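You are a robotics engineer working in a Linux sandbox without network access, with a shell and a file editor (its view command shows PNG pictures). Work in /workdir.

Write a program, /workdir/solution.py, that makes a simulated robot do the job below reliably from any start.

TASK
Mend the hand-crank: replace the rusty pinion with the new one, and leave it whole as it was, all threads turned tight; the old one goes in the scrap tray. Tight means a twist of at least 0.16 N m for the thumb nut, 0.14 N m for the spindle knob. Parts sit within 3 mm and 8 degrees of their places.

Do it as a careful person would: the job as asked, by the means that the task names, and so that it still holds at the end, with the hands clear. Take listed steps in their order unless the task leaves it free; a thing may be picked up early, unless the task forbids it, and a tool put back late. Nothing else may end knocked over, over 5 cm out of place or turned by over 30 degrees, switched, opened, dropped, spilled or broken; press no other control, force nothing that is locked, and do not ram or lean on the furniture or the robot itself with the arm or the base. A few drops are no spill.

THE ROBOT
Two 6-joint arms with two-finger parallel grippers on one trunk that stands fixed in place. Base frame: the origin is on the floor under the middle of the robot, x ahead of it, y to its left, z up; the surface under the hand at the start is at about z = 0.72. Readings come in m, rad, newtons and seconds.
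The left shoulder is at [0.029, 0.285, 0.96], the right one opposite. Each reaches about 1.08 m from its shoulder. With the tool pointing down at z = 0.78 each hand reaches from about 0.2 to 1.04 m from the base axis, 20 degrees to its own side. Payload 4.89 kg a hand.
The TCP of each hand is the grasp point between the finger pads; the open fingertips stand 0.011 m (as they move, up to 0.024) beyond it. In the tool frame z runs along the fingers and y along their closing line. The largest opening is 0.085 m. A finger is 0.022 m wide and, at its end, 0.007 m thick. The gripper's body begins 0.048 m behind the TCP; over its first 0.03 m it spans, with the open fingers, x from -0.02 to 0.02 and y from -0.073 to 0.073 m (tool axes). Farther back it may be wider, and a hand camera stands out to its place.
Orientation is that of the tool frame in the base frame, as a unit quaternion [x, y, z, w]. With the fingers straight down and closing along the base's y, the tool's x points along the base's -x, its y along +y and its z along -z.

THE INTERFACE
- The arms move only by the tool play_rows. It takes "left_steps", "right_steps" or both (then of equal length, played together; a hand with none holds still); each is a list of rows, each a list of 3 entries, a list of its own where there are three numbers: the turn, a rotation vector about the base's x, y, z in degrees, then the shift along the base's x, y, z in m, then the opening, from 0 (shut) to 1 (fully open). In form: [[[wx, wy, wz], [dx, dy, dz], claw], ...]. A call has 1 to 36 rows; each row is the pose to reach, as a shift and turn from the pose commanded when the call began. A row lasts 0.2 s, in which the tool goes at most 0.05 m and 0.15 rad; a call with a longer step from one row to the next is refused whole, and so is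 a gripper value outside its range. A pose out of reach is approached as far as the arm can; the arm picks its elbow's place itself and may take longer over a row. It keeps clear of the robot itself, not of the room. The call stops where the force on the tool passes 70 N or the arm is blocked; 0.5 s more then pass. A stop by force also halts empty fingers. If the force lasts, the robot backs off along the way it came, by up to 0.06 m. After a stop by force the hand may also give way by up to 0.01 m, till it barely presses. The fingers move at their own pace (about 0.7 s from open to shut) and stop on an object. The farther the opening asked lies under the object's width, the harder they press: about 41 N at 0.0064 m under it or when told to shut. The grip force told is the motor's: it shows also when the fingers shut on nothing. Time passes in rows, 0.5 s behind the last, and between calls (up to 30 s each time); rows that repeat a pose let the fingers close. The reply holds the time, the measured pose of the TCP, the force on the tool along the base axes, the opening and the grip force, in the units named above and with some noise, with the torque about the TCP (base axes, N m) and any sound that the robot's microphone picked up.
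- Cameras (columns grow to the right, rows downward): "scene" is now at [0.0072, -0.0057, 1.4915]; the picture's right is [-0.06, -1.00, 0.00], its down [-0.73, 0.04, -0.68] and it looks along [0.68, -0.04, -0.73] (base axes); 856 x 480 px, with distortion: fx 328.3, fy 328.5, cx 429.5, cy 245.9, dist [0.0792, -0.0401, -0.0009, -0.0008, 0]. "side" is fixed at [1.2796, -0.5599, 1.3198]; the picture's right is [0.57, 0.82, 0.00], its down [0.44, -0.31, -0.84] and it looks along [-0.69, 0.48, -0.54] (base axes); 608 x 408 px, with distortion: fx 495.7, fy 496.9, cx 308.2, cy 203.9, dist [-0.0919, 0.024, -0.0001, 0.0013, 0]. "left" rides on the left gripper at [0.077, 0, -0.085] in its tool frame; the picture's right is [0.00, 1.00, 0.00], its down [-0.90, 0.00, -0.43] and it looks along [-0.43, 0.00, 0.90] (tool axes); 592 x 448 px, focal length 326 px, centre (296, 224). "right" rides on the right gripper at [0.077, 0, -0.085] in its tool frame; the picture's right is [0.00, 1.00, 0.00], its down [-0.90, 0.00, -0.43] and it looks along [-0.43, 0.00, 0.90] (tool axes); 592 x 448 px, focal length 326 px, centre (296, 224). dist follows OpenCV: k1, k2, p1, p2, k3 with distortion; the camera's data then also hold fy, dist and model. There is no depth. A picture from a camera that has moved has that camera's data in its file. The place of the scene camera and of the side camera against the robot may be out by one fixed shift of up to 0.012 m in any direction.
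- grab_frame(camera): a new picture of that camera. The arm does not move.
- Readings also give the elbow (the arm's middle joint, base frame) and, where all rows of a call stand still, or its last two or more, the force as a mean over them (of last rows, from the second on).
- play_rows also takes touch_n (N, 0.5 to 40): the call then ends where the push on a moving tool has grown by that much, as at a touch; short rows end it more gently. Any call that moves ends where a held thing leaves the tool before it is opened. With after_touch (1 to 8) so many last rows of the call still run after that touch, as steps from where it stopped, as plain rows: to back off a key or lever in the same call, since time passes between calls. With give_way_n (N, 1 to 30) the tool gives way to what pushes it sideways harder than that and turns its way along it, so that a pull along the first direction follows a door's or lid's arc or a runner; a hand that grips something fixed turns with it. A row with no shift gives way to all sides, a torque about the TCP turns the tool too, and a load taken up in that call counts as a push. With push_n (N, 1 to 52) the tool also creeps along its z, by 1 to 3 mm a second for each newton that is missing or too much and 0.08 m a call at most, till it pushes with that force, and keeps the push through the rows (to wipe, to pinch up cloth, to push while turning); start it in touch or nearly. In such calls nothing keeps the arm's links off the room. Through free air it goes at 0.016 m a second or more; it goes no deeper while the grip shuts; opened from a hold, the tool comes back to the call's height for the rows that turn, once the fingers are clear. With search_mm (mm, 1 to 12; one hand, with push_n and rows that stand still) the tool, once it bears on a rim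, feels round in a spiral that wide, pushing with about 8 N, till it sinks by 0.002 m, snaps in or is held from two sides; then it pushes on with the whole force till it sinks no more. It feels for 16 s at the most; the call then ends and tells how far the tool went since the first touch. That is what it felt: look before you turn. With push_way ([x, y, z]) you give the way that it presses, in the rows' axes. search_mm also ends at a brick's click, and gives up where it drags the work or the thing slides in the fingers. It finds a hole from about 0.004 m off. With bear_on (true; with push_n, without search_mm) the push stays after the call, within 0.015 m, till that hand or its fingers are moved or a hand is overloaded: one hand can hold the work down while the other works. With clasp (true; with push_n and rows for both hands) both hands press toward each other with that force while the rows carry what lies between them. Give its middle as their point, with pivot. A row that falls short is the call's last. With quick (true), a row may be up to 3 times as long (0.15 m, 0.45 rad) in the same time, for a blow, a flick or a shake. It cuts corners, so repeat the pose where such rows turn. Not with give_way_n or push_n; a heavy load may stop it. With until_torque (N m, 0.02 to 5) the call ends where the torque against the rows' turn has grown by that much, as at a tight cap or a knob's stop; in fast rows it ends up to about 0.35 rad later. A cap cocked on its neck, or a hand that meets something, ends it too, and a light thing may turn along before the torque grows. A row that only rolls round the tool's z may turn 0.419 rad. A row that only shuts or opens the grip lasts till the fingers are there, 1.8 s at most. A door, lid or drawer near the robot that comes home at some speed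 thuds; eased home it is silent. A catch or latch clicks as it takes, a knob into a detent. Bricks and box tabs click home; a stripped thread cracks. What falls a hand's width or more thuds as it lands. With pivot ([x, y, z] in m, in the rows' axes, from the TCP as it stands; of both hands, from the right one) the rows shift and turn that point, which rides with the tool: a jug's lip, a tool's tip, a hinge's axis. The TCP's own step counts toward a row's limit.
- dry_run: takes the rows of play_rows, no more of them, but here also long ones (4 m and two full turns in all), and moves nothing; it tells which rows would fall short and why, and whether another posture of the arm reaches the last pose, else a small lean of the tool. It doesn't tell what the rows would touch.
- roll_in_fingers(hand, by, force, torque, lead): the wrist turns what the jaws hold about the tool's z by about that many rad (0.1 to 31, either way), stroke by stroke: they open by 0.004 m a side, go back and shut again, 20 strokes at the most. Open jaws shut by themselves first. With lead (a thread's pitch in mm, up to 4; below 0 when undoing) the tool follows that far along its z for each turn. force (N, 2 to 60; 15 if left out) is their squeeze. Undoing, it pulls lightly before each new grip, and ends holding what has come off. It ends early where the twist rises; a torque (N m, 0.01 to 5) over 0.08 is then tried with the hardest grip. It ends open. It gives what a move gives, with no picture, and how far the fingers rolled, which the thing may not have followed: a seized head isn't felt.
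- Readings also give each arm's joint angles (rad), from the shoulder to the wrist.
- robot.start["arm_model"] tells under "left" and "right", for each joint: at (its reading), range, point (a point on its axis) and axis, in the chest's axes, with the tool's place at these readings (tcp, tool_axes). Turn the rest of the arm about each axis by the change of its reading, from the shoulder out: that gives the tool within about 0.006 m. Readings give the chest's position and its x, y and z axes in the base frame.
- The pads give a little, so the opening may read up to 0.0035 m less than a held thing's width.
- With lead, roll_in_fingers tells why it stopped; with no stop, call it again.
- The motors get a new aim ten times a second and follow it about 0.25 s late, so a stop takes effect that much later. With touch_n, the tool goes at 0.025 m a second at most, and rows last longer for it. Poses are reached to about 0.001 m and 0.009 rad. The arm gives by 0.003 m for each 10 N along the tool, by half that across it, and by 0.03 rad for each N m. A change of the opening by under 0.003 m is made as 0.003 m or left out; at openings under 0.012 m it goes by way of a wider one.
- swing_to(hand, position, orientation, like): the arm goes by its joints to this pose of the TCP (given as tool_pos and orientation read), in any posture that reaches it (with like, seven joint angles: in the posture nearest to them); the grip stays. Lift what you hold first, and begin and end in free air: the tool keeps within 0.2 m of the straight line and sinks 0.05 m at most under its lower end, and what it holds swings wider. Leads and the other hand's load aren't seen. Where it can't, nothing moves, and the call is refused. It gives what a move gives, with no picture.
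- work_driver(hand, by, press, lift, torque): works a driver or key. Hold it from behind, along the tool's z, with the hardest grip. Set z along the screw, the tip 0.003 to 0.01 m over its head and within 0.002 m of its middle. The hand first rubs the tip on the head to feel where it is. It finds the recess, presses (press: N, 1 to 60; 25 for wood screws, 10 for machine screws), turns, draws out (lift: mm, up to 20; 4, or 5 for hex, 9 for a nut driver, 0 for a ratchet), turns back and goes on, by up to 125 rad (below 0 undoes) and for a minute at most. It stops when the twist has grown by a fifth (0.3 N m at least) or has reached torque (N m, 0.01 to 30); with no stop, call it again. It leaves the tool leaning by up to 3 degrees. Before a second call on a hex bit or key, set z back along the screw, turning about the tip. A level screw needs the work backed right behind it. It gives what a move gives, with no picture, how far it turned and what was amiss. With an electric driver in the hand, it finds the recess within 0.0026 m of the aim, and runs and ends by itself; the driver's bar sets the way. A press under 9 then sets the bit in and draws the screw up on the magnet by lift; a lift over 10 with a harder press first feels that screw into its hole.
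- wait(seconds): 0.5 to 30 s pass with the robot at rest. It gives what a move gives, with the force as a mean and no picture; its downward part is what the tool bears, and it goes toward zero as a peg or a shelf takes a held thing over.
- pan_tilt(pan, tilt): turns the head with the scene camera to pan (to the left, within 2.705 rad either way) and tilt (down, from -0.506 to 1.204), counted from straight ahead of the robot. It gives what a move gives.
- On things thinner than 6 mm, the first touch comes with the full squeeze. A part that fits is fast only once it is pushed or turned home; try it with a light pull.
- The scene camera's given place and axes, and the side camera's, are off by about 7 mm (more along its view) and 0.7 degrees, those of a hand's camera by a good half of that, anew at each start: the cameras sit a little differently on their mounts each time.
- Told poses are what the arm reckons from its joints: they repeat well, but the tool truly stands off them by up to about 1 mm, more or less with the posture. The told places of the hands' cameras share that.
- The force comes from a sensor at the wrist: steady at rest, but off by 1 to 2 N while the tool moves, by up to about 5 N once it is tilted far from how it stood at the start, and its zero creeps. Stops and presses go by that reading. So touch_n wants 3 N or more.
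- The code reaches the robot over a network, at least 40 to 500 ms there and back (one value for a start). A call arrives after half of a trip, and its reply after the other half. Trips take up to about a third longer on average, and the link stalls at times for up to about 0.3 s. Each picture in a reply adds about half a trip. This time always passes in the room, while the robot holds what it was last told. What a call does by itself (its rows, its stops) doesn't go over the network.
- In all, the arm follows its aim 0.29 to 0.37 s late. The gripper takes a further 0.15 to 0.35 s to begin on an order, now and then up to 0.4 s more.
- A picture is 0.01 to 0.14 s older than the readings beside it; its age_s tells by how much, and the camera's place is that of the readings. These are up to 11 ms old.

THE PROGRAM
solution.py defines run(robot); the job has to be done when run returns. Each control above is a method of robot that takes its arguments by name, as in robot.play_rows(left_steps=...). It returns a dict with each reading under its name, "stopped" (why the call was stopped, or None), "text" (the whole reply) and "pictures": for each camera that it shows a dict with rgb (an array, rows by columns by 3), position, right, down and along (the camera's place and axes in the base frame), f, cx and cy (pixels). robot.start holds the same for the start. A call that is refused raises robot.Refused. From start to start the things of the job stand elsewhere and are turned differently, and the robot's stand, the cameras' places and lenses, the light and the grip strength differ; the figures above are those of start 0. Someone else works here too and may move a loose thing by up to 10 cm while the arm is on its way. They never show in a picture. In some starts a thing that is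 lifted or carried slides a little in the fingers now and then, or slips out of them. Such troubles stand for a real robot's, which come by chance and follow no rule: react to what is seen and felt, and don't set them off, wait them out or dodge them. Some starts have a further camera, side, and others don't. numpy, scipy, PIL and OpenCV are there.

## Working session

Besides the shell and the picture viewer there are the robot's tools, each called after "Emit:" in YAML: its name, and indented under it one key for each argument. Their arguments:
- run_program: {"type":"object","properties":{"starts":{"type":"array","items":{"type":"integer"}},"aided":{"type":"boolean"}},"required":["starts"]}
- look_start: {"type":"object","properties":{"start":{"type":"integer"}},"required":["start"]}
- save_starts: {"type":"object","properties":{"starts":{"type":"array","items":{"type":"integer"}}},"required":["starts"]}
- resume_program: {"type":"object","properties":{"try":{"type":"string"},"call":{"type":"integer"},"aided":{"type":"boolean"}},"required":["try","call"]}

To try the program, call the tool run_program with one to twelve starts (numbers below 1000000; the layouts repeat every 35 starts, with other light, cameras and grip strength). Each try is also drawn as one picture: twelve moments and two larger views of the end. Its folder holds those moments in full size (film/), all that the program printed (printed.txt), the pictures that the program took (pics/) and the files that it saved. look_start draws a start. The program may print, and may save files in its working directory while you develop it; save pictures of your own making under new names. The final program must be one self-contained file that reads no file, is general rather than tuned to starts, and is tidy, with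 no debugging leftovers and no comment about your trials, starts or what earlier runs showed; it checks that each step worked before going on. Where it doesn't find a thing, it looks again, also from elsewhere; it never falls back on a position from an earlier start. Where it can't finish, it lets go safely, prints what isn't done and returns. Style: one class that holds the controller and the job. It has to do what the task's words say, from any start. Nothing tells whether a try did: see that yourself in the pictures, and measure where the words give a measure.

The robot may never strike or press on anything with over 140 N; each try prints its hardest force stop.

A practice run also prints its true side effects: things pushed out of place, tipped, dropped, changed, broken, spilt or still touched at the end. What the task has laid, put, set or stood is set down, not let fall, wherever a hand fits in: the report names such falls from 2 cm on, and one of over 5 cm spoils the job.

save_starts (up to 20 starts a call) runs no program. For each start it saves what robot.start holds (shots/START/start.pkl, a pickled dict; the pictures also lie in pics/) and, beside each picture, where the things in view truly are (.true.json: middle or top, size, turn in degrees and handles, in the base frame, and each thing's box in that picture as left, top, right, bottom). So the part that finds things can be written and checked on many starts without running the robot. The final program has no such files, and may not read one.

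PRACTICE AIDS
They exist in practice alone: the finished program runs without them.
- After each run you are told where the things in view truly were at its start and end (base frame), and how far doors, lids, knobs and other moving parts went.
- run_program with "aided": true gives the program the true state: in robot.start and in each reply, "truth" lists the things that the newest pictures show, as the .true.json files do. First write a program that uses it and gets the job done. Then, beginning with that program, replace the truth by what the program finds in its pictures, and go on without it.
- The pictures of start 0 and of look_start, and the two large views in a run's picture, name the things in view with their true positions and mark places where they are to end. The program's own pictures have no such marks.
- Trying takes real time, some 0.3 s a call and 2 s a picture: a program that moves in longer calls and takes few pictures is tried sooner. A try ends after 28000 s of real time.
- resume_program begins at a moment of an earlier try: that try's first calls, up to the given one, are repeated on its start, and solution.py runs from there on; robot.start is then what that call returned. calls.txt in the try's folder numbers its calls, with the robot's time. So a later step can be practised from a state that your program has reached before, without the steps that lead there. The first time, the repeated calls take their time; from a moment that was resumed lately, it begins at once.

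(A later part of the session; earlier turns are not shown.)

```bash
cd /workdir && sed -n 1,520p solution.py
```

```text
"""Mend the hand-crank: take it apart, swap the rusty pinion for the new one, build it up again."""
from functools import lru_cache
from itertools import product
from types import SimpleNamespace

import cv2
import numpy as np
from numpy.linalg import inv, norm
from scipy import ndimage
from scipy.optimize import least_squares
from scipy.spatial import ConvexHull, KDTree
from scipy.spatial.transform import Rotation

MM = 0.001
UP = np.array([0.0, 0.0, 1.0])


# ---- Poses: 4 x 4 matrices, lengths in metres, angles in degrees ----

def shift(x=0.0, y=0.0, z=0.0):
    pose = np.eye(4)
    pose[:3, 3] = x, y, z
    return pose


def turn(x=0.0, y=0.0, z=0.0):
    pose = np.eye(4)
    pose[:3, :3] = cv2.Rodrigues(np.radians([x, y, z]))[0]
    return pose


def apply(pose, points):
    return np.asarray(points) @ pose[:3, :3].T + pose[:3, 3]


def turn_of(pose):
    return Rotation.from_matrix(pose[:3, :3]).as_rotvec(degrees=True)


def yaw_of(pose):
    return np.degrees(np.arctan2(pose[1, 0] - pose[0, 1], pose[0, 0] + pose[1, 1]))


def tilt_of(pose):
    return np.degrees(np.arccos(np.clip(pose[2, 2], -1, 1)))


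def wrap(angle, period=360):
    return (angle + period / 2) % period - period / 2


def lean(towards, angle):
    """The turn that tips the vertical by angle towards a heading."""
    return turn(z=towards) @ turn(y=angle) @ turn(z=-towards)


def level_frame(way):
    """The turn whose y axis points a given way and whose z axis is as nearly up as it can be."""
    return turn(z=np.degrees(np.arctan2(-way[0], way[1]))) @ turn(x=np.degrees(np.arctan2(way[2], norm(way[:2]))))


def cheapest(options, surcharge):
    """Of (cost, option) pairs, the option whose cost and surcharge add up to the least."""
    least, best = np.inf, None
    for cost, option in sorted(options, key=lambda pair: pair[0]):
        if cost >= least:
            break
        total = cost + surcharge(option)
        if total < least:
            least, best = total, option
    if best is None:
        raise RuntimeError(CRAMPED)
    return best


def lattice(reach, step, heights=(0.0,)):
    """Offsets that fill a disc, at each of the heights."""
    line = np.arange(-round(reach / step), round(reach / step) + 1) * step
    points = np.stack(np.meshgrid(line, line, heights), -1).reshape(-1, 3)
    return points[norm(points[:, :2], axis=1) <= reach + step / 2]


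def column(heights):
    return np.outer(heights, UP)


# ---- Shapes: the edges a camera can see and the convex solids that hide them ----
# Outlines run anticlockwise and are given in mm. Each edge sample holds its place, its
# direction, the normal of its face and, on a curved wall, the normal of the next face.

def circle(radius, x=0.0, y=0.0, corners=32):
    angles = np.arange(corners) * 2 * np.pi / corners
    return np.c_[np.cos(angles), np.sin(angles)] * radius + (x, y)


def box(x0, x1, y0, y1):
    return np.array([(x0, y0), (x1, y0), (x1, y1), (x0, y1)], float)


def hull(*outlines):
    points = np.vstack(outlines)
    return points[ConvexHull(points).vertices]


def around(outline, count):
    return [outline @ turn(z=360 * i / count)[:2, :2].T for i in range(count)]


def tooth(*profile):
    """A gear tooth along x from its (radius, half width) pairs."""
    flank = np.array(profile, float)
    return np.vstack([flank * (1, -1), flank[::-1]])


def rim(outline, z, facing=1, step=1.5):
    """The border of a flat face."""
    sides = np.roll(outline, -1, 0) - outline
    lengths = norm(sides, axis=1)
    ends = np.cumsum(lengths)
    count = round(ends[-1] / step)
    way = (np.arange(count) + 0.5) * ends[-1] / count
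    side = np.searchsorted(ends, way)
    edges = np.zeros((count, 4, 3))
    edges[:, 1, :2] = sides[side] / lengths[side, None]
    edges[:, 0, :2] = (outline[side] + edges[:, 1, :2] * (way - ends[side] + lengths[side])[:, None]) * MM
    edges[:, 0, 2], edges[:, 2, 2] = z * MM, facing
    return edges, []


def wall_normals(outline):
    sides = np.roll(outline, -1, 0) - outline
    return np.c_[sides[:, 1], -sides[:, 0], np.zeros(len(sides))] / norm(sides, axis=1)[:, None]


def solid(outline, low, high):
    """A convex prism that only hides what lies behind it, as planes with the inside below zero."""
    normals = wall_normals(outline)
    walls = np.c_[normals, -np.sum(normals[:, :2] * outline, 1) * MM]
    return np.zeros((0, 4, 3)), [np.vstack([walls, (0, 0, 1, -high * MM), (0, 0, -1, low * MM)])]


def wall(outline, low, high, step=1.5):
    """A convex prism of which only the contour of its wall shows."""
    normals = wall_normals(outline)
    edges = [[(*corner * MM, z * MM), UP, normals[i], normals[i - 1]]
             for i, corner in enumerate(outline) for z in np.arange(low + step, high - step / 2, step)]
    return np.reshape(edges, (-1, 4, 3)), solid(outline, low, high)[1]


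def ribs(outline, low, high):
    """Upright edges at the corners of an outline, which show from every side."""
    return wall(outline, low, high)[0] * np.array([1, 1, 0, 0])[:, None], []


def prism(outline, low, high, step=1.5):
    return join(wall(outline, low, high, step), rim(outline, high, 1, step), rim(outline, low, -1, step))


def join(*shapes):
    return np.concatenate([edges for edges, _ in shapes]), [planes for _, solids in shapes for planes in solids]


def moved(pose, shape):
    edges = shape[0] @ pose[:3, :3].T
    edges[:, 0] += pose[:3, 3]
    return edges, [planes @ inv(pose) for planes in shape[1]]


def clearance(points, solids):
    """About how near the nearest of the points comes to any of the solids; below zero inside one."""
    return min((points @ planes[:, :3].T + planes[:, 3]).max(1).min() for planes in solids)


def hidden(points, eye, solids, margin):
    """Which points have one of the solids, grown by the margin, between them and the eye."""
    covered = np.zeros(len(points), bool)
    for planes in solids:
        outside = points @ planes[:, :3].T + planes[:, 3] - margin
        rate = (eye - points) @ planes[:, :3].T + 1e-12
        crossing = -outside / rate
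        enters = np.where(rate < 0, crossing, 0).max(1, initial=0)
        covered |= enters < np.where(rate > 0, crossing, 1).min(1, initial=1)
    return covered


# ---- Matching shapes to pictures ----
# A play says how far a fit may move a pose along and about each of its own axes (mm, degrees).

FLAT = (5, 5, 0, 0, 0, 5)
FREE = (5, 5, 5, 15, 15, 10)


def make_view(shot, mount, screens):
    """A picture made ready for matching; screens are the solids that stand in front of the room."""
    rgb, focal, centre = shot['rgb'], shot['f'], np.array([shot['cx'], shot['cy']])
    if 'dist' in shot:
        lens, ideal = (np.array([[focal, 0, centre[0]], [0, fy, centre[1]], [0, 0, 1]]) for fy in (shot['fy'], focal))
        rgb = cv2.undistort(rgb, lens, np.asarray(shot['dist']), None, ideal)
    camera = shift(*shot['position'])
    camera[:3, :3] = Rotation.from_matrix(np.c_[shot['right'], shot['down'], shot['along']]).as_matrix()
    lab = cv2.GaussianBlur(cv2.cvtColor(rgb.astype(np.float32) / 255, cv2.COLOR_RGB2Lab), (0, 0), 0.6)
    across, down = (cv2.Scharr(lab, -1, *axis) / 32 for axis in ((1, 0), (0, 1)))
    grain = np.dstack([(across ** 2 - down ** 2).sum(2), (2 * across * down).sum(2)])
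    grain /= (across ** 2 + down ** 2).sum(2, keepdims=True) + 2
    return SimpleNamespace(rgb=rgb, lab=lab, grain=grain, focal=focal, centre=centre,
                           camera=camera @ mount, screens=screens)


def behind(view, shape):
    """A view with a shape, given in the base frame, counted among what hides the room."""
    return SimpleNamespace(**{**vars(view), 'screens': view.screens + shape[1]})


def sample(image, pixels):
    pixels = np.atleast_3d(pixels.T).T.astype(np.float32)
    return cv2.remap(image, pixels[..., 0], pixels[..., 1], cv2.INTER_LINEAR)


def project(view, points):
    """Pixels of points in the base frame, and which of them the picture shows."""
    seen = apply(inv(view.camera), points)
    pixels = view.centre + view.focal * seen[:, :2] / np.maximum(seen[:, 2:], MM)
    inside = (pixels > 3).all(1) & (pixels < np.array(view.lab.shape[1::-1]) - 4).all(1)
    return pixels, inside & ~hidden(points, view.camera[:3, 3], view.screens, 1.5 * MM)


def cast(view, pixels, height):
    """Where the rays through pixels meet a level plane."""
    rays = np.c_[(pixels - view.centre) / view.focal, np.ones(len(pixels))] @ view.camera[:3, :3].T
    return view.camera[:3, 3] + rays * (height - view.camera[2, 3]) / np.minimum(rays[:, 2:], -0.01)


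def cast_all(view, height):
    rows, columns = view.lab.shape[:2]
    return cast(view, np.mgrid[:columns, :rows].T.reshape(-1, 2), height).reshape(rows, columns, 3)


def facing_edges(view, shape, pose, most=None):
    """The edges of a shape that it does not hide itself, in the base frame, with their weights.

    Edges seen end on count for less, as do those in the shade of upright walls."""
    edges, solids = shape
    eye = apply(inv(pose), view.camera[:3, 3])
    face, next_face = (np.einsum('ij,ij->i', edges[:, i], eye - edges[:, 0]) for i in (2, 3))
    edges = edges[face * next_face <= 0]
    edges = edges[::len(edges) // most + 1] if most else edges
    edges = edges[~hidden(edges[:, 0], eye, solids, -0.15 * MM)]
    rays = edges[:, 0] - eye
    end_on = np.sum(rays * edges[:, 1], 1) / norm(rays, axis=1)
    shaded = (edges[:, 2] @ pose[2, :3] < -0.7) | (np.abs(edges[:, 1] @ pose[2, :3]) > 0.9)
    return apply(pose, edges[:, 0]), edges[:, 1] @ pose[:3, :3].T, np.where(shaded, 0.3, 1) * np.sqrt(1 - end_on ** 2)


def edge_pixels(view, points, directions):
    """Edge samples as the camera has them: place, pixel and the unit normal in the picture."""
    seen = apply(inv(view.camera), points)
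    directions = directions @ view.camera[:3, :3]
    flat = seen[:, :2] / np.maximum(seen[:, 2:], MM)
    normals = (directions[:, :2] - flat * directions[:, 2:])[:, ::-1] * (-1, 1)
    return seen, view.centre + view.focal * flat, normals / (norm(normals, axis=1, keepdims=True) + 1e-9)


def grain_of(normals):
    """The grain that edges with these normals give a picture: opposite for edges that cross."""
    across, down = normals.T
    return np.c_[across ** 2 - down ** 2, 2 * across * down]


def telling(grain, weights):
    """A shape's weighted grain, less most of what a single straight edge would give too."""
    return weights[:, None] * (grain - 0.8 * weights @ grain / max(weights.sum(), 1))


def match(views, shape, pose, share):
    """How well the views bear out a shape at a pose, of which this share must show: 0 by chance, 1 at best."""
    total = shown = whole = 0
    for view in views:
        points, directions, weights = facing_edges(view, shape, pose)
        _, pixels, normals = edge_pixels(view, points, directions)
        wanted = telling(grain_of(normals), weights * project(view, points)[1])
        whole += weights.sum()
        shown += np.sum(grain_of(normals) * wanted)
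        total += np.sum(sample(view.grain, pixels)[0] * wanted)
    return total / max(shown, share * whole, 1)


def scan(views, shape, poses, offsets, step):
    """Each pose at its best offset, the likeliest first."""
    middle = offsets.mean(0)
    scores = np.zeros((len(poses), len(offsets)))
    for view in views:
        blur = 0.4 * step * view.focal / norm(poses[0][:3, 3] + middle - view.camera[:3, 3])
        grain = cv2.GaussianBlur(view.grain, (0, 0), blur)
        moves = np.float32((offsets - middle) @ view.camera[:3, :3]).T[:, :, None]
        for pose, score in zip(poses, scores):
            points, directions, weights = facing_edges(view, shape, shift(*middle) @ pose, 200)
            seen, _, normals = edge_pixels(view, points, directions)
            x, y, depth = moves + np.float32(seen).T[:, None]
            scale = float(view.focal) / np.maximum(depth, MM)
            found = cv2.remap(grain, x * scale + float(view.centre[0]), y * scale + float(view.centre[1]),
                              cv2.INTER_LINEAR)
            wanted = telling(grain_of(normals), weights)
            score += found.reshape(len(offsets), -1) @ np.float32(wanted).ravel() / np.sum(grain_of(normals) * wanted)
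    return [shift(*offsets[scores[i].argmax()]) @ poses[i] for i in np.argsort(-scores.max(1))]


def nearest_edges(view, pixels, normals, reach):
    """How far along each normal the picture has its edge (pixels), and how sure that edge is."""
    steps = np.arange(-reach - 1.5, reach + 1.6, 0.5)
    lines = pixels[:, None] + normals[:, None] * steps[:, None]
    aside = normals[:, None, ::-1] * (0.8, -0.8)
    colour = sum(sample(view.lab, lines + k * aside) for k in (-1, 0, 1)) / 3
    change = norm(colour[:, 4:] + colour[:, 3:-1] - colour[:, 1:-3] - colour[:, :-4], axis=2) / 3
    steps, around_peak = steps[3:-3], np.stack([change[:, :-2], change[:, 1:-1], change[:, 2:]])
    before, peak, after = around_peak
    appeal = ((peak >= before) & (peak > after)) * peak / (peak + 6) * np.exp(-(steps / reach) ** 2)
    best = appeal.argmax(1)
    before, peak, after = around_peak[:, np.arange(len(best)), best]
    fine = 0.25 * np.clip((after - before) / (2 * peak - before - after + 1e-6), -1, 1)
    return steps[best] + fine, (appeal.max(1) > 0) * peak ** 2 / (peak ** 2 + 9)


def fit(views, shape, pose, play, reaches=(4, 3, 3, 2, 2), camera_play=(0,) * 6):
    """Draw a shape onto the edges in the views; with camera_play the views' camera is moved too."""
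    scale = np.r_[play, camera_play] * np.tile(np.repeat([MM, np.pi / 180], 3), 2)
    gone = np.zeros(12)
    for reach in reaches:
        stiffness, pull = np.eye(12), -gone
        for view in views:
            points, directions, weights = facing_edges(view, shape, pose)
            seen, pixels, normals = edge_pixels(view, points, directions)
            miss, sure = nearest_edges(view, pixels, normals, reach)
            weights = weights * project(view, points)[1] * sure / (1 + (miss / (0.45 * reach)) ** 2)
            depth = np.maximum(seen[:, 2:], MM)
            slope = view.focal / depth * np.c_[normals, -np.sum(normals * seen[:, :2] / depth, 1)]
            own = slope @ view.camera[:3, :3].T @ pose[:3, :3]
            rows = np.c_[own, np.cross(apply(inv(pose), points), own), -slope, -np.cross(seen, slope)] * scale
            stiffness += rows.T @ (rows * weights[:, None])
            pull = pull + rows.T @ (weights * miss)
        change = np.linalg.solve(stiffness, pull)
        gone += change
        thing, camera = (shift(*part[:3]) @ turn(*np.degrees(part[3:])) for part in np.split(change * scale, 2))
        pose = pose @ thing
        for view in views:
            view.camera = view.camera @ camera
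    return pose


def locate(views, shape, poses, offsets, step, play, share=0.3):
    """The best fit that can be had from any of the poses at any of the offsets, and its match."""
    nudge = np.degrees(step / 2 / norm(shape[0][:, 0, :2], axis=1).max()) * (play[5] > 0)
    found = []
    for pose in scan(views, shape, poses, offsets, step)[:6]:
        near = [pose @ turn(z=angle) for angle in {-nudge, 0, nudge}]
        pose = fit(views, shape, scan(views, shape, near, lattice(step, step / 4), step / 3)[0], play)
        found.append((pose, match(views, shape, pose, share)))
    return max(found, key=lambda entry: entry[1])


def discover(views, shape, middle, turns, places, step, likeness=1):
    """As locate, for a shape that is free every way: with its middle near one of the places, in any of the turns.

    likeness is how often it looks much the same in a full turn about its axis."""
    points = shape[0][:, 0]
    nudges = np.vstack([np.zeros(3), np.eye(3), -np.eye(3)]) * np.degrees(1 / norm(points - middle, axis=1).max())
    found = []
    for pose in scan(views, shape, [lying @ shift(*-middle) for lying in turns], places, step)[:10]:
        for size in step * np.array([1, 0.7, 0.5, 0.35]):
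            near = [pose @ shift(*middle) @ turn(*size * nudge) @ shift(*-middle) for nudge in nudges]
            pose = scan(views, shape, near, lattice(size, size / 2, np.linspace(-size, size, 5)), size)[0]
        spun = [pose @ turn(z=360 * i / likeness) for i in range(likeness)]
        pose = fit(views, shape, scan(views, shape, spun, np.zeros((1, 3)), step / 2)[0], FREE)
        found.append((pose, match(views, shape, pose, 0.3)))
    return max(found, key=lambda entry: entry[1])


def greenness(lab):
    return -lab[..., 1] / (lab[..., 0] + 16)


def blobs(mask):
    """The middles of a mask's patches that are thick enough to be a part and are no strip, the most clear-cut first."""
    mask = cv2.morphologyEx(mask.astype(np.uint8), cv2.MORPH_CLOSE, np.ones((3, 3)))
    depth = cv2.GaussianBlur(cv2.distanceTransform(np.pad(mask[1:-1, 1:-1], 1), cv2.DIST_L2, 5), (0, 0), 1.5)
    peaks = (depth > 3.8) & (depth == ndimage.maximum_filter(depth, 21))
    found = []
    for y, x in np.argwhere(peaks[18:-18, 18:-18]) + 18:
        ring = sample(depth, circle(1.5 * depth[y, x] + 6, x, y))[0] / depth[y, x]
        ridge = np.minimum(ring, np.roll(ring, len(ring) // 2)).max()
        if ridge < 0.65 and all(np.hypot(x - other[1], y - other[2]) > 10 for other in found):
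            found.append((ridge, x, y))
    return np.reshape(sorted(found), (-1, 3))[:, 1:]

@lru_cache
def fingers(gap):
    """The two fingers in the hand's frame: origin at the TCP, z up the tool, closing along y."""
    inner, tip = gap / 2 / MM, -tip_length(gap) / MM
    finger = join(solid(box(-11, 11, inner, inner + 8), tip, tip + 38),
                  solid(box(-10, 10, inner, inner + 15), tip + 6, tip + 45),
                  solid(box(-19, 19, inner * 0.8, inner + 45), tip + 38, 70))
    return join(finger, moved(turn(z=180), finger))


def tip_length(gap):
    """How far the fingertips stand beyond the TCP."""
    return np.interp(gap, [0.028, 0.042, 0.060, 0.078, 0.085], [0.0240, 0.0222, 0.0189, 0.0136, 0.0108])


def fingertips(gap):
    return np.array([(x, y * (gap / 2 + 0.008), -tip_length(gap)) for x in (-0.011, 0.011) for y in (-1, 1)])


def open_round(width):
    """The opening with which the fingers go round a part."""
    return min(width + 0.012, WIDE_OPEN)


def peg(radius, x, low, high):
    return join(solid(circle(radius, x), low, high), rim(circle(radius, x), high))


# ---- The things of the job: each frame lies in the thing's underside, on its bore if it has one ----

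SPINDLE, PIN, STUD, PETALS = -13, 35, 71, 14
BOARD_SIZE = np.array([0.350, 0.145])
BOARD = join(rim(box(-350, 350, -145, 145), 0, step=10), rim(box(-342, 342, -137, 137), 0, step=10))
LEAFLET_SHEET = shift(z=-0.007) @ turn(x=60)
LEAFLET = moved(LEAFLET_SHEET, rim(box(-210, 210, 0, 306), 0, step=10))
TRAY_ROOM = np.array([0.046, 0.034, 0.022])
TRAY = join(rim(box(-55, 55, -42.5, 42.5), 22, step=3), rim(box(-52, 52, -39.5, 39.5), 22, step=6),
            rim(box(-55, 55, -42.5, 42.5), 0, step=3), solid(box(-55, 55, -42.5, 42.5), 0, 4),
            *[solid(wall, 0, 22) for wall in around(box(52, 55, -42.5, 42.5), 2) + around(box(-55, 55, 39.5, 42.5), 2)])
BASE = prism(box(-92.7, 92.7, -59.7, 59.7), 0, 10, 2)
PLATE = join(BASE, rim(hull(circle(46, SPINDLE), circle(20, 36)), 15.2, step=3),
             peg(2.9, SPINDLE, 10, 84), peg(2.8, PIN, 10, 38.4),
             *[join(solid(circle(6, x), 10, 42), peg(2.1, x, 42, 55)) for x in (-STUD, STUD)])
GEAR = join(rim(np.vstack(around(tooth((33, 1.9), (35.7, 1.6), (37.8, 0.8)), 36)), 10),
            solid(circle(35), 0, 10), peg(10, 0, 10, 41.5), peg(6.9, 0, 41.5, 58))
PINION_TEETH = around(tooth((8.4, 1.45), (11.6, 1.45), (13.8, 0.65)), 12)
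PINION = join(prism(circle(8.2), 9, 23, 1), solid(circle(8.4), 0, 10),
              rim(circle(4.3), 22.7, step=1), rim(circle(4.3), 0, -1, 1),
              rim(np.vstack(PINION_TEETH), 10, step=1), rim(np.vstack(PINION_TEETH), 0, -1, 1),
              ribs(circle(13.8, corners=12), 0, 10), *[solid(outline, 0, 10) for outline in PINION_TEETH])
COVER = join(prism(hull(circle(43.5), circle(19, PIN - SPINDLE)), 0, 28.8, 3),
             *[rim(petal, 29, step=2) for petal in around(circle(np.array([5.5, 2.65]), 26.5), PETALS)],
             *[rim(circle(radius), 29, step=4) for radius in (10.5, 14.6, 16.3, 36.6, 38.4)],
             *[peg(9.5, x - SPINDLE, 25, 28) for x in (-STUD, STUD)],
             solid(box(-STUD - SPINDLE, STUD - SPINDLE, -7.5, 7.5), 25, 28.5))
ARM = join(prism(circle(15.1), 0, 7.6), prism(circle(13.1), 7, 16.2), rim(circle(7.7), 16.2), rim(circle(7.7), 0, -1),
           prism(hull(circle(8.8), circle(6.8, 0, 67)), 0.3, 6.9),
           wall(circle(6.5, 0, 66), 7, 20), wall(circle(8.5, 0, 66), 24, 42), rim(circle(8.5, 0, 66), 42, step=3))
KNOB = join(prism(circle(13.3), 0, 9.8, 3), rim(circle(13.3), 0, -1, 0.7), rim(circle(4), 0, -1, 1),
            solid(circle(10.8), 9.8, 14.7), rim(circle(10.8), 14.7, step=1))
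COLLAR = join(solid(circle(6.5), 0, 3), rim(circle(6.5), 0, -1, 1))
NUT = join(prism(circle(11.15), 3, 11.9, 1), rim(circle(3.6), 11.9, step=1), COLLAR, rim(circle(3.6), 0, -1, 1))
NUT_OVER = shift(z=0.0149) @ turn(y=180)   # the turn that changes nothing of a nut but its collar


def part(shape, seat, entry, grip, width, sides, **special):
    """What there is to know of a part.

    seat: its pose on the plate
    entry, snug, guided: how far over the seat it meets its pin, the fit gets close, and it finds its own way
    slack: by how much to turn it when it does not go in
    grip, width, sides: the hand's pose on it, its width between the fingers, and the ways round to hold it
    pinches: middle, width (mm) and axis (None where round) of the places to take it by when it has fallen
    heavy: whether it can only be slid by those places, not lifted
    pitch: of its thread (mm)
    hue, contrast: its colour's angles in the Lab plane, and how well its edges show"""
    points = shape[0][:, 0]
    plain = dict(snug=entry, guided=0.002, slack=0, pinches=(), heavy=False, pitch=0, hue=None, contrast=1.2)
    return SimpleNamespace(shape=shape, seat=seat, entry=entry, grip=grip, width=width, sides=sides, points=points,
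                           middle=(points.min(0) + points.max(0)) / 2, keyed='slack' in special, **{**plain, **special})


def pinion(hue, contrast):
    return part(PINION, shift(PIN * MM, 0, 0.016) @ turn(z=15), 0.023, shift(z=0.037) @ turn(z=22.5), 0.0165, 8,
                guided=0.0075, slack=9, hue=hue, contrast=contrast,
                pinches=(((0, 0, 5), 27, None), ((0, 0, 18), 16.5, None), ((0, 0, 11.5), 23, 2)))


def nut(x):
    return part(NUT, shift(x * MM, 0, 0.0448), 0.009, shift(z=0.026), 0.023, 8,
                pinches=(((0, 0, 7.5), 23, None), ((0, 0, 6), 12, 2)), pitch=1.0, hue=BRASS)


def ways_to_lie(piece):
    """The turns a part can come to rest in: upright, upside down, on its side, and leaning on something."""
    yaws = range(0, 360, 12)
    spins = yaws if piece.sides == 1 else (0, 10, 20) if piece.keyed else (0,)
    return ([turn(z=spin) for spin in spins],
            [turn(z=spin) @ turn(x=tip) for spin in spins for tip in (180, 160)],
            [turn(z=yaw) @ turn(y=tip) @ turn(z=spin) for yaw in yaws for tip in (90, 110)
             for spin in ((-7, 187) if piece.sides == 1 else spins)],
            [lean(towards, tip) @ turn(z=spin) for tip, apart in ((15, 60), (30, 30), (45, 20))
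             for towards in range(0, 360, apart) for spin in spins])


BRASS, RUST = (62, 115), (20, 62)
PARTS = {
    'knob': part(KNOB, shift(SPINDLE * MM, 0, 0.0745), 0.0075, shift(z=0.026), 0.0285, 8,
                 pinches=(((0, 0, 5), 28, None), ((0, 0, 7.4), 15, 2)), pitch=1.25, contrast=0.85),
    'crank arm': part(ARM, shift(SPINDLE * MM, 0, 0.058), 0.026, shift(0, 0.033, 0.025) @ turn(z=90), 0.017, 1,
                      snug=0.017, slack=4.5, pinches=(((0, 66, 34), 18, None), ((0, 0, 8), 30, None),
                                                      ((0, 33, 4), 17, 0), ((0, 43, 4), 16, 0))),
    'rear nut': nut(-STUD),
    'front nut': nut(STUD),
    'cover': part(COVER, shift(SPINDLE * MM, 0, 0.016), 0.042, shift(0.0245, 0, 0.023), 0.082, 1,
                  snug=0.018, guided=0.011, slack=1, heavy=True,
                  pinches=[((x - SPINDLE, 0, 26.5), 19, 1) for x in (-STUD, STUD)]),
    'rusty pinion': pinion(RUST, 0.65),
    'new pinion': pinion(BRASS, 1.0),
}
SHAPES = {'plate': PLATE, 'gear': GEAR, 'tray': TRAY, **{name: PARTS[name].shape for name in PARTS}}
OVER_THE_PINION = ('knob', 'crank arm', 'rear nut', 'front nut', 'cover')
ARM_SAG = turn(x=-6)            # how the crank arm hangs on its hub while the knob is off
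TIGHT, BREAK_LOOSE = 0.3, 0.5   # N m
SURE, CERTAIN = 0.38, 0.55      # matches that count as seen, and that end a search

# ---- The robot ----
```

```bash
cd /workdir && cp solution.py data/solution_final_r31.py && md5sum solution.py && df -h . | tail -1
```

```text
c22516ed27bd71ffb0aab1ded968f40e  solution.py
/dev/vda        252G   19G   63G  24% /
```

Emit:
run_program:
  starts: [124,125,126,127,128,129,130,131,132,133,134,135]

```text
start 124: the program ran to its end; ended at 1766 s after 436 calls; force stops 0; side effects: none; picture: runs/031_start124/film.png
truly, at the start (base frame, m): crank back plate middle [0.826, 0.07, 0.769], turned -97.0 degrees; large gear middle [0.828, 0.083, 0.772], turned -97.0 degrees; new pinion middle [0.705, 0.117, 0.738], turned 130.0 degrees; gear cover middle [0.826, 0.07, 0.758], turned -97.0 degrees; crank arm middle [0.858, 0.08, 0.807], turned -97.0 degrees; thumb nut middle [0.835, 0.141, 0.778], turned -97.0 degrees; thumb nut middle [0.818, 0.0, 0.778], turned -97.0 degrees; spindle knob middle [0.828, 0.083, 0.809], turned -97.0 degrees; scrap tray top [0.806, -0.137, 0.731], turned -100.0 degrees; yellow baby t-shirt middle [0.795, -0.447, 0.756], its own corners (two of the hem, then the upper outer ends) [[0.762, -0.466, 0.731], [0.747, -0.402, 0.726], [0.754, -0.386, 0.725], [0.861, -0.497, 0.725]], the middle of its top edge [0.784, -0.41, 0.758], 21% lying open; scrap tray middle [0.806, -0.137, 0.738], turned -100.0 degrees; pink washing basket middle [0.79, -0.441, 0.75], turned -90.0 degrees; green felt board middle [0.768, 0.029, 0.73], turned -90.0 degrees; teal pile middle [0.793, 0.497, 0.77], turned -90.0 degrees
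truly, at the end (base frame, m): crank back plate middle [0.826, 0.07, 0.769], turned -97.0 degrees; large gear middle [0.827, 0.083, 0.772], turned -97.0 degrees; new pinion middle [0.821, 0.035, 0.754], turned -142.0 degrees; gear cover middle [0.826, 0.07, 0.758], turned -97.0 degrees; crank arm middle [0.857, 0.079, 0.807], turned -98.0 degrees; thumb nut middle [0.834, 0.141, 0.778], turned -118.0 degrees; thumb nut middle [0.817, 0.0, 0.778], turned 59.0 degrees; spindle knob middle [0.827, 0.083, 0.809], turned -127.0 degrees; rusty pinion middle [0.808, -0.139, 0.742], turned -5.0 degrees; scrap tray top [0.806, -0.137, 0.731], turned -100.0 degrees

start 125: the program ran to its end; ended at 1874 s after 469 calls; force stops 0; side effects: none; picture: runs/031_start125/film.png
truly, at the start (base frame, m): crank back plate middle [0.784, -0.074, 0.769], turned -6.0 degrees; large gear middle [0.771, -0.073, 0.772], turned -6.0 degrees; new pinion middle [0.584, -0.139, 0.738], turned -14.0 degrees; gear cover middle [0.784, -0.074, 0.758], turned -6.0 degrees; crank arm middle [0.775, -0.043, 0.807], turned -6.0 degrees; thumb nut middle [0.714, -0.066, 0.778], turned -6.0 degrees; thumb nut middle [0.855, -0.082, 0.778], turned -6.0 degrees; spindle knob middle [0.771, -0.073, 0.809], turned -6.0 degrees; scrap tray top [0.975, -0.085, 0.731], turned -1.0 degrees; crank leaflet middle [0.773, 0.264, 0.853], turned -3.0 degrees; teal pile middle [0.309, 0.0, 0.77], turned 0.0 degrees; folded baby t-shirt middle [0.311, 0.006, 0.75], turned 1.0 degrees; green felt board middle [0.776, -0.021, 0.73], turned -1.0 degrees; folded baby t-shirt middle [0.309, 0.002, 0.73], turned -1.0 degrees
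truly, at the end (base frame, m): crank back plate middle [0.784, -0.074, 0.769], turned -6.0 degrees; large gear middle [0.771, -0.072, 0.772], turned -7.0 degrees; new pinion middle [0.82, -0.078, 0.754], turned -20.0 degrees; gear cover middle [0.784, -0.074, 0.758], turned -6.0 degrees; crank arm middle [0.775, -0.043, 0.807], turned -8.0 degrees; thumb nut middle [0.714, -0.066, 0.778], turned 31.0 degrees; thumb nut middle [0.855, -0.082, 0.778], turned -30.0 degrees; spindle knob middle [0.771, -0.073, 0.809], turned -83.0 degrees; rusty pinion middle [0.978, -0.083, 0.742], turned 39.0 degrees; scrap tray top [0.975, -0.084, 0.731], turned -1.0 degrees

start 126: the program ran to its end; ended at 1825 s after 466 calls; force stops 0; side effects: none; picture: runs/031_start126/film.png
truly, at the start (base frame, m): crank back plate middle [0.741, 0.009, 0.769], turned 18.0 degrees; large gear middle [0.728, 0.005, 0.772], turned 18.0 degrees; new pinion middle [0.579, -0.179, 0.738], turned 2.0 degrees; gear cover middle [0.741, 0.009, 0.758], turned 18.0 degrees; crank arm middle [0.719, 0.034, 0.807], turned 18.0 degrees; thumb nut middle [0.673, -0.012, 0.778], turned 18.0 degrees; thumb nut middle [0.809, 0.031, 0.778], turned 18.0 degrees; spindle knob middle [0.728, 0.005, 0.809], turned 18.0 degrees; scrap tray top [0.94, 0.023, 0.731], turned 81.0 degrees; crank leaflet middle [0.699, 0.237, 0.853], turned 8.0 degrees
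truly, at the end (base frame, m): crank back plate middle [0.741, 0.009, 0.769], turned 18.0 degrees; large gear middle [0.728, 0.005, 0.772], turned 18.0 degrees; new pinion middle [0.775, 0.02, 0.754], turned 2.0 degrees; gear cover middle [0.741, 0.009, 0.758], turned 18.0 degrees; crank arm middle [0.719, 0.034, 0.807], turned 16.0 degrees; thumb nut middle [0.673, -0.013, 0.778], turned -6.0 degrees; thumb nut middle [0.808, 0.03, 0.778], turned -67.0 degrees; spindle knob middle [0.728, 0.005, 0.809], turned 83.0 degrees; rusty pinion middle [0.941, 0.025, 0.742], turned 46.0 degrees; scrap tray top [0.94, 0.023, 0.731], turned 81.0 degrees

start 127: the program ran to its end; ended at 1771 s after 480 calls; force stops 0; side effects: none; picture: runs/031_start127/film.png
truly, at the start (base frame, m): crank back plate middle [0.722, 0.054, 0.769], turned -83.0 degrees; large gear middle [0.721, 0.067, 0.772], turned -83.0 degrees; new pinion middle [0.582, 0.185, 0.738], turned -52.0 degrees; gear cover middle [0.722, 0.054, 0.758], turned -83.0 degrees; crank arm middle [0.751, 0.071, 0.807], turned -83.0 degrees; thumb nut middle [0.714, 0.125, 0.778], turned -83.0 degrees; thumb nut middle [0.731, -0.016, 0.778], turned -83.0 degrees; spindle knob middle [0.721, 0.067, 0.809], turned -83.0 degrees; scrap tray top [0.657, -0.17, 0.731], turned -88.0 degrees; teal pile middle [0.718, 0.501, 0.77], turned -88.0 degrees; folded baby t-shirt middle [0.725, 0.5, 0.75], turned -88.0 degrees; folded baby t-shirt middle [0.72, 0.501, 0.73], turned -89.0 degrees; scrap tray middle [0.657, -0.17, 0.738], turned -88.0 degrees; green felt board middle [0.711, 0.032, 0.73], turned -88.0 degrees
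truly, at the end (base frame, m): crank back plate middle [0.721, 0.054, 0.769], turned -83.0 degrees; large gear middle [0.719, 0.067, 0.772], turned -82.0 degrees; new pinion middle [0.726, 0.02, 0.754], turned 19.0 degrees; gear cover middle [0.721, 0.054, 0.758], turned -83.0 degrees; crank arm middle [0.749, 0.071, 0.807], turned -84.0 degrees; thumb nut middle [0.713, 0.125, 0.778], turned -163.0 degrees; thumb nut middle [0.73, -0.016, 0.778], turned -163.0 degrees; spindle knob middle [0.72, 0.067, 0.809], turned -25.0 degrees; rusty pinion middle [0.657, -0.169, 0.742], turned -146.0 degrees; scrap tray top [0.657, -0.17, 0.731], turned -88.0 degrees; teal pile middle [0.718, 0.501, 0.77], turned -88.0 degrees

start 128: the program ran to its end; ended at 2143 s after 558 calls; force stops 0; side effects: none; picture: runs/031_start128/film.png
truly, at the start (base frame, m): crank back plate middle [0.819, 0.019, 0.769], turned 5.0 degrees; large gear middle [0.806, 0.018, 0.772], turned 5.0 degrees; new pinion middle [0.673, -0.207, 0.737], turned 121.0 degrees; gear cover middle [0.819, 0.019, 0.758], turned 5.0 degrees; crank arm middle [0.803, 0.048, 0.807], turned 5.0 degrees; thumb nut middle [0.748, 0.012, 0.778], turned 5.0 degrees; thumb nut middle [0.889, 0.025, 0.778], turned 5.0 degrees; spindle knob middle [0.806, 0.018, 0.809], turned 5.0 degrees; scrap tray top [1.012, 0.017, 0.731], turned -18.0 degrees; crank leaflet middle [0.894, 0.236, 0.853], turned 1.0 degrees; teal pile middle [0.402, -0.044, 0.77], turned 2.0 degrees; folded baby t-shirt middle [0.404, -0.037, 0.75], turned 3.0 degrees; folded baby t-shirt middle [0.402, -0.041, 0.73], turned 2.0 degrees
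truly, at the end (base frame, m): crank back plate middle [0.786, -0.003, 0.769], turned 6.0 degrees; large gear middle [0.773, -0.004, 0.772], turned 6.0 degrees; new pinion middle [0.821, 0.0, 0.754], turned 109.0 degrees; gear cover middle [0.786, -0.003, 0.758], turned 6.0 degrees; crank arm middle [0.77, 0.025, 0.807], turned 5.0 degrees; thumb nut middle [0.715, -0.01, 0.778], turned -140.0 degrees; thumb nut middle [0.856, 0.004, 0.778], turned -76.0 degrees; spindle knob middle [0.773, -0.004, 0.809], turned -42.0 degrees; rusty pinion middle [1.021, 0.019, 0.742], turned -51.0 degrees; scrap tray top [1.012, 0.017, 0.731], turned -18.0 degrees

start 129: the program ran to its end; ended at 2051 s after 457 calls; force stops 0; side effects: none; picture: runs/031_start129/film.png
truly, at the start (base frame, m): crank back plate middle [0.826, -0.101, 0.769], turned 7.0 degrees; large gear middle [0.813, -0.102, 0.772], turned 7.0 degrees; new pinion middle [0.624, -0.178, 0.738], turned 47.0 degrees; gear cover middle [0.826, -0.101, 0.758], turned 7.0 degrees; crank arm middle [0.809, -0.072, 0.807], turned 7.0 degrees; thumb nut middle [0.755, -0.109, 0.778], turned 7.0 degrees; thumb nut middle [0.896, -0.092, 0.778], turned 7.0 degrees; spindle knob middle [0.813, -0.102, 0.809], turned 7.0 degrees; scrap tray top [1.03, -0.122, 0.731], turned -2.0 degrees; crank leaflet middle [0.809, 0.216, 0.853], turned 1.0 degrees; teal pile middle [0.36, -0.027, 0.77], turned -2.0 degrees; folded baby t-shirt middle [0.362, -0.02, 0.75], turned -2.0 degrees
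truly, at the end (base frame, m): crank back plate middle [0.826, -0.101, 0.769], turned 7.0 degrees; large gear middle [0.813, -0.103, 0.772], turned 7.0 degrees; new pinion middle [0.861, -0.097, 0.754], turned 52.0 degrees; gear cover middle [0.826, -0.102, 0.758], turned 7.0 degrees; crank arm middle [0.81, -0.073, 0.807], turned 5.0 degrees; thumb nut middle [0.755, -0.11, 0.778], turned 12.0 degrees; thumb nut middle [0.896, -0.093, 0.778], turned 171.0 degrees; spindle knob middle [0.813, -0.103, 0.809], turned -55.0 degrees; rusty pinion middle [1.038, -0.124, 0.742], turned 116.0 degrees; scrap tray top [1.03, -0.122, 0.731], turned -2.0 degrees

start 130: the program ran to its end; ended at 1981 s after 535 calls; force stops 0; side effects: none; picture: runs/031_start130/film.png
truly, at the start (base frame, m): crank back plate middle [0.767, -0.029, 0.769], turned 2.0 degrees; large gear middle [0.754, -0.029, 0.772], turned 2.0 degrees; new pinion middle [0.638, -0.128, 0.738], turned -132.0 degrees; gear cover middle [0.767, -0.029, 0.758], turned 2.0 degrees; crank arm middle [0.753, 0.001, 0.807], turned 2.0 degrees; thumb nut middle [0.696, -0.031, 0.778], turned 2.0 degrees; thumb nut middle [0.838, -0.027, 0.778], turned 2.0 degrees; spindle knob middle [0.754, -0.029, 0.809], turned 2.0 degrees; scrap tray top [0.962, 0.02, 0.731], turned 87.0 degrees; crank leaflet middle [0.803, 0.224, 0.853], turned -5.0 degrees; green felt board middle [0.794, -0.073, 0.73], turned -3.0 degrees
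truly, at the end (base frame, m): crank back plate middle [0.767, -0.029, 0.769], turned 2.0 degrees; large gear middle [0.754, -0.029, 0.772], turned 1.0 degrees; new pinion middle [0.802, -0.027, 0.754], turned -133.0 degrees; gear cover middle [0.767, -0.028, 0.758], turned 2.0 degrees; crank arm middle [0.753, 0.001, 0.807], turned 0.0 degrees; thumb nut middle [0.696, -0.031, 0.778], turned 111.0 degrees; thumb nut middle [0.838, -0.027, 0.778], turned -29.0 degrees; spindle knob middle [0.754, -0.029, 0.81], turned 100.0 degrees; rusty pinion middle [0.962, 0.022, 0.742], turned -19.0 degrees; scrap tray top [0.962, 0.02, 0.731], turned 87.0 degrees

start 131: the program ran to its end; ended at 1736 s after 445 calls; force stops 0; side effects: none; picture: runs/031_start131/film.png
truly, at the start (base frame, m): crank back plate middle [0.647, 0.062, 0.769], turned -85.0 degrees; large gear middle [0.646, 0.075, 0.772], turned -85.0 degrees; new pinion middle [0.639, 0.204, 0.738], turned 76.0 degrees; gear cover middle [0.647, 0.062, 0.758], turned -85.0 degrees; crank arm middle [0.676, 0.078, 0.807], turned -85.0 degrees; thumb nut middle [0.641, 0.133, 0.778], turned -85.0 degrees; thumb nut middle [0.654, -0.009, 0.778], turned -85.0 degrees; spindle knob middle [0.646, 0.075, 0.809], turned -85.0 degrees; scrap tray top [0.674, -0.212, 0.731], turned -86.0 degrees; teal pile middle [0.712, 0.46, 0.77], turned -86.0 degrees; scrap tray middle [0.674, -0.212, 0.738], turned -86.0 degrees; folded baby t-shirt middle [0.719, 0.459, 0.75], turned -86.0 degrees; folded baby t-shirt middle [0.715, 0.46, 0.73], turned -87.0 degrees; green felt board middle [0.721, -0.009, 0.73], turned -86.0 degrees
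truly, at the end (base frame, m): crank back plate middle [0.647, 0.061, 0.769], turned -84.0 degrees; large gear middle [0.646, 0.075, 0.772], turned -84.0 degrees; new pinion middle [0.651, 0.026, 0.754], turned 138.0 degrees; gear cover middle [0.647, 0.062, 0.758], turned -84.0 degrees; crank arm middle [0.675, 0.077, 0.807], turned -85.0 degrees; thumb nut middle [0.64, 0.132, 0.778], turned -109.0 degrees; thumb nut middle [0.654, -0.009, 0.778], turned -102.0 degrees; spindle knob middle [0.646, 0.074, 0.809], turned -43.0 degrees; rusty pinion middle [0.675, -0.213, 0.742], turned -151.0 degrees; scrap tray top [0.674, -0.213, 0.731], turned -86.0 degrees; teal pile middle [0.712, 0.46, 0.77], turned -86.0 degrees

start 132: the program ran to its end; ended at 1823 s after 461 calls; force stops 0; side effects: none; picture: runs/031_start132/film.png
truly, at the start (base frame, m): crank back plate middle [0.806, 0.028, 0.769], turned -10.0 degrees; large gear middle [0.793, 0.031, 0.772], turned -10.0 degrees; new pinion middle [0.635, -0.125, 0.738], turned -104.0 degrees; gear cover middle [0.806, 0.028, 0.758], turned -10.0 degrees; crank arm middle [0.799, 0.06, 0.807], turned -10.0 degrees; thumb nut middle [0.736, 0.041, 0.778], turned -10.0 degrees; thumb nut middle [0.876, 0.016, 0.778], turned -10.0 degrees; spindle knob middle [0.793, 0.031, 0.809], turned -10.0 degrees; scrap tray top [0.996, -0.036, 0.731], turned 7.0 degrees; crank leaflet middle [0.744, 0.297, 0.853], turned -4.0 degrees; teal pile middle [0.319, -0.018, 0.77], turned 6.0 degrees; folded baby t-shirt middle [0.321, -0.011, 0.75], turned 7.0 degrees
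truly, at the end (base frame, m): crank back plate middle [0.8, 0.033, 0.769], turned -11.0 degrees; new pinion middle [0.835, 0.026, 0.754], turned -55.0 degrees; gear cover middle [0.8, 0.033, 0.758], turned -11.0 degrees; crank arm middle [0.793, 0.065, 0.807], turned -12.0 degrees; thumb nut middle [0.73, 0.046, 0.778], turned -2.0 degrees; thumb nut middle [0.87, 0.02, 0.778], turned -92.0 degrees; spindle knob middle [0.787, 0.036, 0.809], turned -12.0 degrees; rusty pinion middle [1.008, -0.038, 0.742], turned 100.0 degrees; scrap tray top [0.996, -0.036, 0.731], turned 7.0 degrees

start 133: the program ran to its end; ended at 1882 s after 480 calls; force stops 0; side effects: none; picture: runs/031_start133/film.png
truly, at the start (base frame, m): crank back plate middle [0.787, -0.096, 0.769], turned 17.0 degrees; large gear middle [0.775, -0.1, 0.772], turned 17.0 degrees; new pinion middle [0.59, -0.14, 0.738], turned 79.0 degrees; gear cover middle [0.787, -0.096, 0.758], turned 17.0 degrees; crank arm middle [0.766, -0.071, 0.807], turned 17.0 degrees; thumb nut middle [0.719, -0.117, 0.778], turned 17.0 degrees; thumb nut middle [0.855, -0.075, 0.778], turned 17.0 degrees; spindle knob middle [0.775, -0.1, 0.809], turned 17.0 degrees; scrap tray top [0.965, -0.213, 0.731], turned -6.0 degrees; crank leaflet middle [0.821, 0.148, 0.853], turned -7.0 degrees; green felt board middle [0.773, -0.131, 0.73], turned -6.0 degrees
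truly, at the end (base frame, m): crank back plate middle [0.787, -0.096, 0.769], turned 17.0 degrees; large gear middle [0.775, -0.1, 0.772], turned 17.0 degrees; new pinion middle [0.821, -0.086, 0.754], turned 92.0 degrees; gear cover middle [0.787, -0.096, 0.758], turned 17.0 degrees; crank arm middle [0.766, -0.071, 0.807], turned 15.0 degrees; thumb nut middle [0.719, -0.117, 0.778], turned 55.0 degrees; thumb nut middle [0.855, -0.075, 0.778], turned 27.0 degrees; spindle knob middle [0.775, -0.1, 0.809], turned 76.0 degrees; rusty pinion middle [0.968, -0.212, 0.742], turned 28.0 degrees; scrap tray top [0.965, -0.213, 0.731], turned -6.0 degrees

start 134: the program ran to its end; ended at 1794 s after 435 calls; force stops 0; side effects: none; picture: runs/031_start134/film.png
truly, at the start (base frame, m): crank back plate middle [0.59, -0.084, 0.769], turned -4.0 degrees; large gear middle [0.577, -0.083, 0.772], turned -4.0 degrees; new pinion middle [0.771, -0.159, 0.738], turned -8.0 degrees; gear cover middle [0.59, -0.084, 0.758], turned -4.0 degrees; crank arm middle [0.579, -0.053, 0.807], turned -4.0 degrees; thumb nut middle [0.519, -0.079, 0.778], turned -4.0 degrees; thumb nut middle [0.661, -0.09, 0.778], turned -4.0 degrees; spindle knob middle [0.577, -0.083, 0.809], turned -4.0 degrees; scrap tray top [0.803, -0.051, 0.731], turned -135.0 degrees; crank leaflet middle [0.825, 0.15, 0.853], turned -6.0 degrees; teal pile middle [0.298, -0.088, 0.77], turned -3.0 degrees; scrap tray middle [0.803, -0.051, 0.738], turned -135.0 degrees; folded baby t-shirt middle [0.3, -0.082, 0.75], turned -2.0 degrees
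truly, at the end (base frame, m): crank back plate middle [0.59, -0.084, 0.769], turned -4.0 degrees; large gear middle [0.577, -0.083, 0.772], turned -4.0 degrees; new pinion middle [0.625, -0.087, 0.754], turned -20.0 degrees; gear cover middle [0.59, -0.085, 0.758], turned -4.0 degrees; crank arm middle [0.58, -0.054, 0.807], turned -6.0 degrees; thumb nut middle [0.519, -0.079, 0.778], turned -27.0 degrees; thumb nut middle [0.661, -0.089, 0.778], turned -29.0 degrees; spindle knob middle [0.577, -0.083, 0.809], turned 39.0 degrees; rusty pinion middle [0.803, -0.052, 0.742], turned 40.0 degrees; scrap tray top [0.803, -0.051, 0.731], turned -135.0 degrees

start 135: the program ran to its end; ended at 1906 s after 443 calls; force stops 0; side effects: none; picture: runs/031_start135/film.png
truly, at the start (base frame, m): crank back plate middle [0.748, -0.093, 0.769], turned -15.0 degrees; large gear middle [0.735, -0.09, 0.772], turned -15.0 degrees; new pinion middle [0.586, -0.158, 0.738], turned 163.0 degrees; gear cover middle [0.748, -0.093, 0.758], turned -15.0 degrees; crank arm middle [0.743, -0.061, 0.807], turned -15.0 degrees; thumb nut middle [0.679, -0.075, 0.778], turned -15.0 degrees; thumb nut middle [0.816, -0.112, 0.778], turned -15.0 degrees; spindle knob middle [0.735, -0.09, 0.809], turned -15.0 degrees; scrap tray top [0.952, -0.047, 0.731], turned -54.0 degrees; teal pile middle [0.337, 0.007, 0.77], turned -4.0 degrees; folded baby t-shirt middle [0.339, 0.014, 0.75], turned -3.0 degrees; folded baby t-shirt middle [0.337, 0.009, 0.73], turned -5.0 degrees; crank leaflet middle [0.85, 0.232, 0.853], turned -6.0 degrees; green felt board middle [0.8, -0.047, 0.73], turned -4.0 degrees
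truly, at the end (base frame, m): crank back plate middle [0.747, -0.093, 0.769], turned -15.0 degrees; large gear middle [0.734, -0.09, 0.772], turned -16.0 degrees; new pinion middle [0.781, -0.103, 0.754], turned 120.0 degrees; gear cover middle [0.747, -0.093, 0.758], turned -15.0 degrees; crank arm middle [0.743, -0.061, 0.807], turned -17.0 degrees; thumb nut middle [0.679, -0.075, 0.778], turned 18.0 degrees; thumb nut middle [0.816, -0.112, 0.778], turned -38.0 degrees; spindle knob middle [0.734, -0.09, 0.809], turned -91.0 degrees; rusty pinion middle [0.952, -0.047, 0.742], turned 39.0 degrees; scrap tray top [0.951, -0.046, 0.731], turned -54.0 degrees
```

```bash
cd /workdir; for s in $(seq 124 135); do d=runs/031_start$s; echo "== $s: printed: $(cat $d/printed.txt | tr '\n' '|' | cut -c1-300)"; done; ls runs/031_start124; sed -n 1,12p runs/031_start124/calls.txt | cut -c1-260
```

```text
== 124: printed: 
== 125: printed: 
== 126: printed: 
== 127: printed: 
== 128: printed: 
== 129: printed: 
== 130: printed: 
== 131: printed: 
== 132: printed: 
== 133: printed: 
== 134: printed: 
== 135: printed: 
calls.txt
film
film.png
pics
printed.txt
solution.py
1 1.1 s play_rows
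2 3.3 s play_rows
3 4.5 s play_rows
4 6.9 s play_rows
5 8.2 s pan_tilt
6 9.7 s wait
7 9.8 s grab_frame
8 15.6 s play_rows
9 17.1 s wait
10 17.2 s grab_frame
11 20.8 s play_rows
12 22.2 s wait
```

```bash
cd /workdir && for s in $(seq 124 135); do d=runs/031_start$s; echo "== $s"; grep -i -E "left the tool|thud|crack|clatter|refus|blocked" $d/calls.txt | cut -c1-220; grep -c "torque asked for" $d/calls.txt; done
```

```text
== 124
0
== 125
0
== 126
0
== 127
0
== 128
0
== 129
0
== 130
0
== 131
0
== 132
0
== 133
0
== 134
0
== 135
0
```

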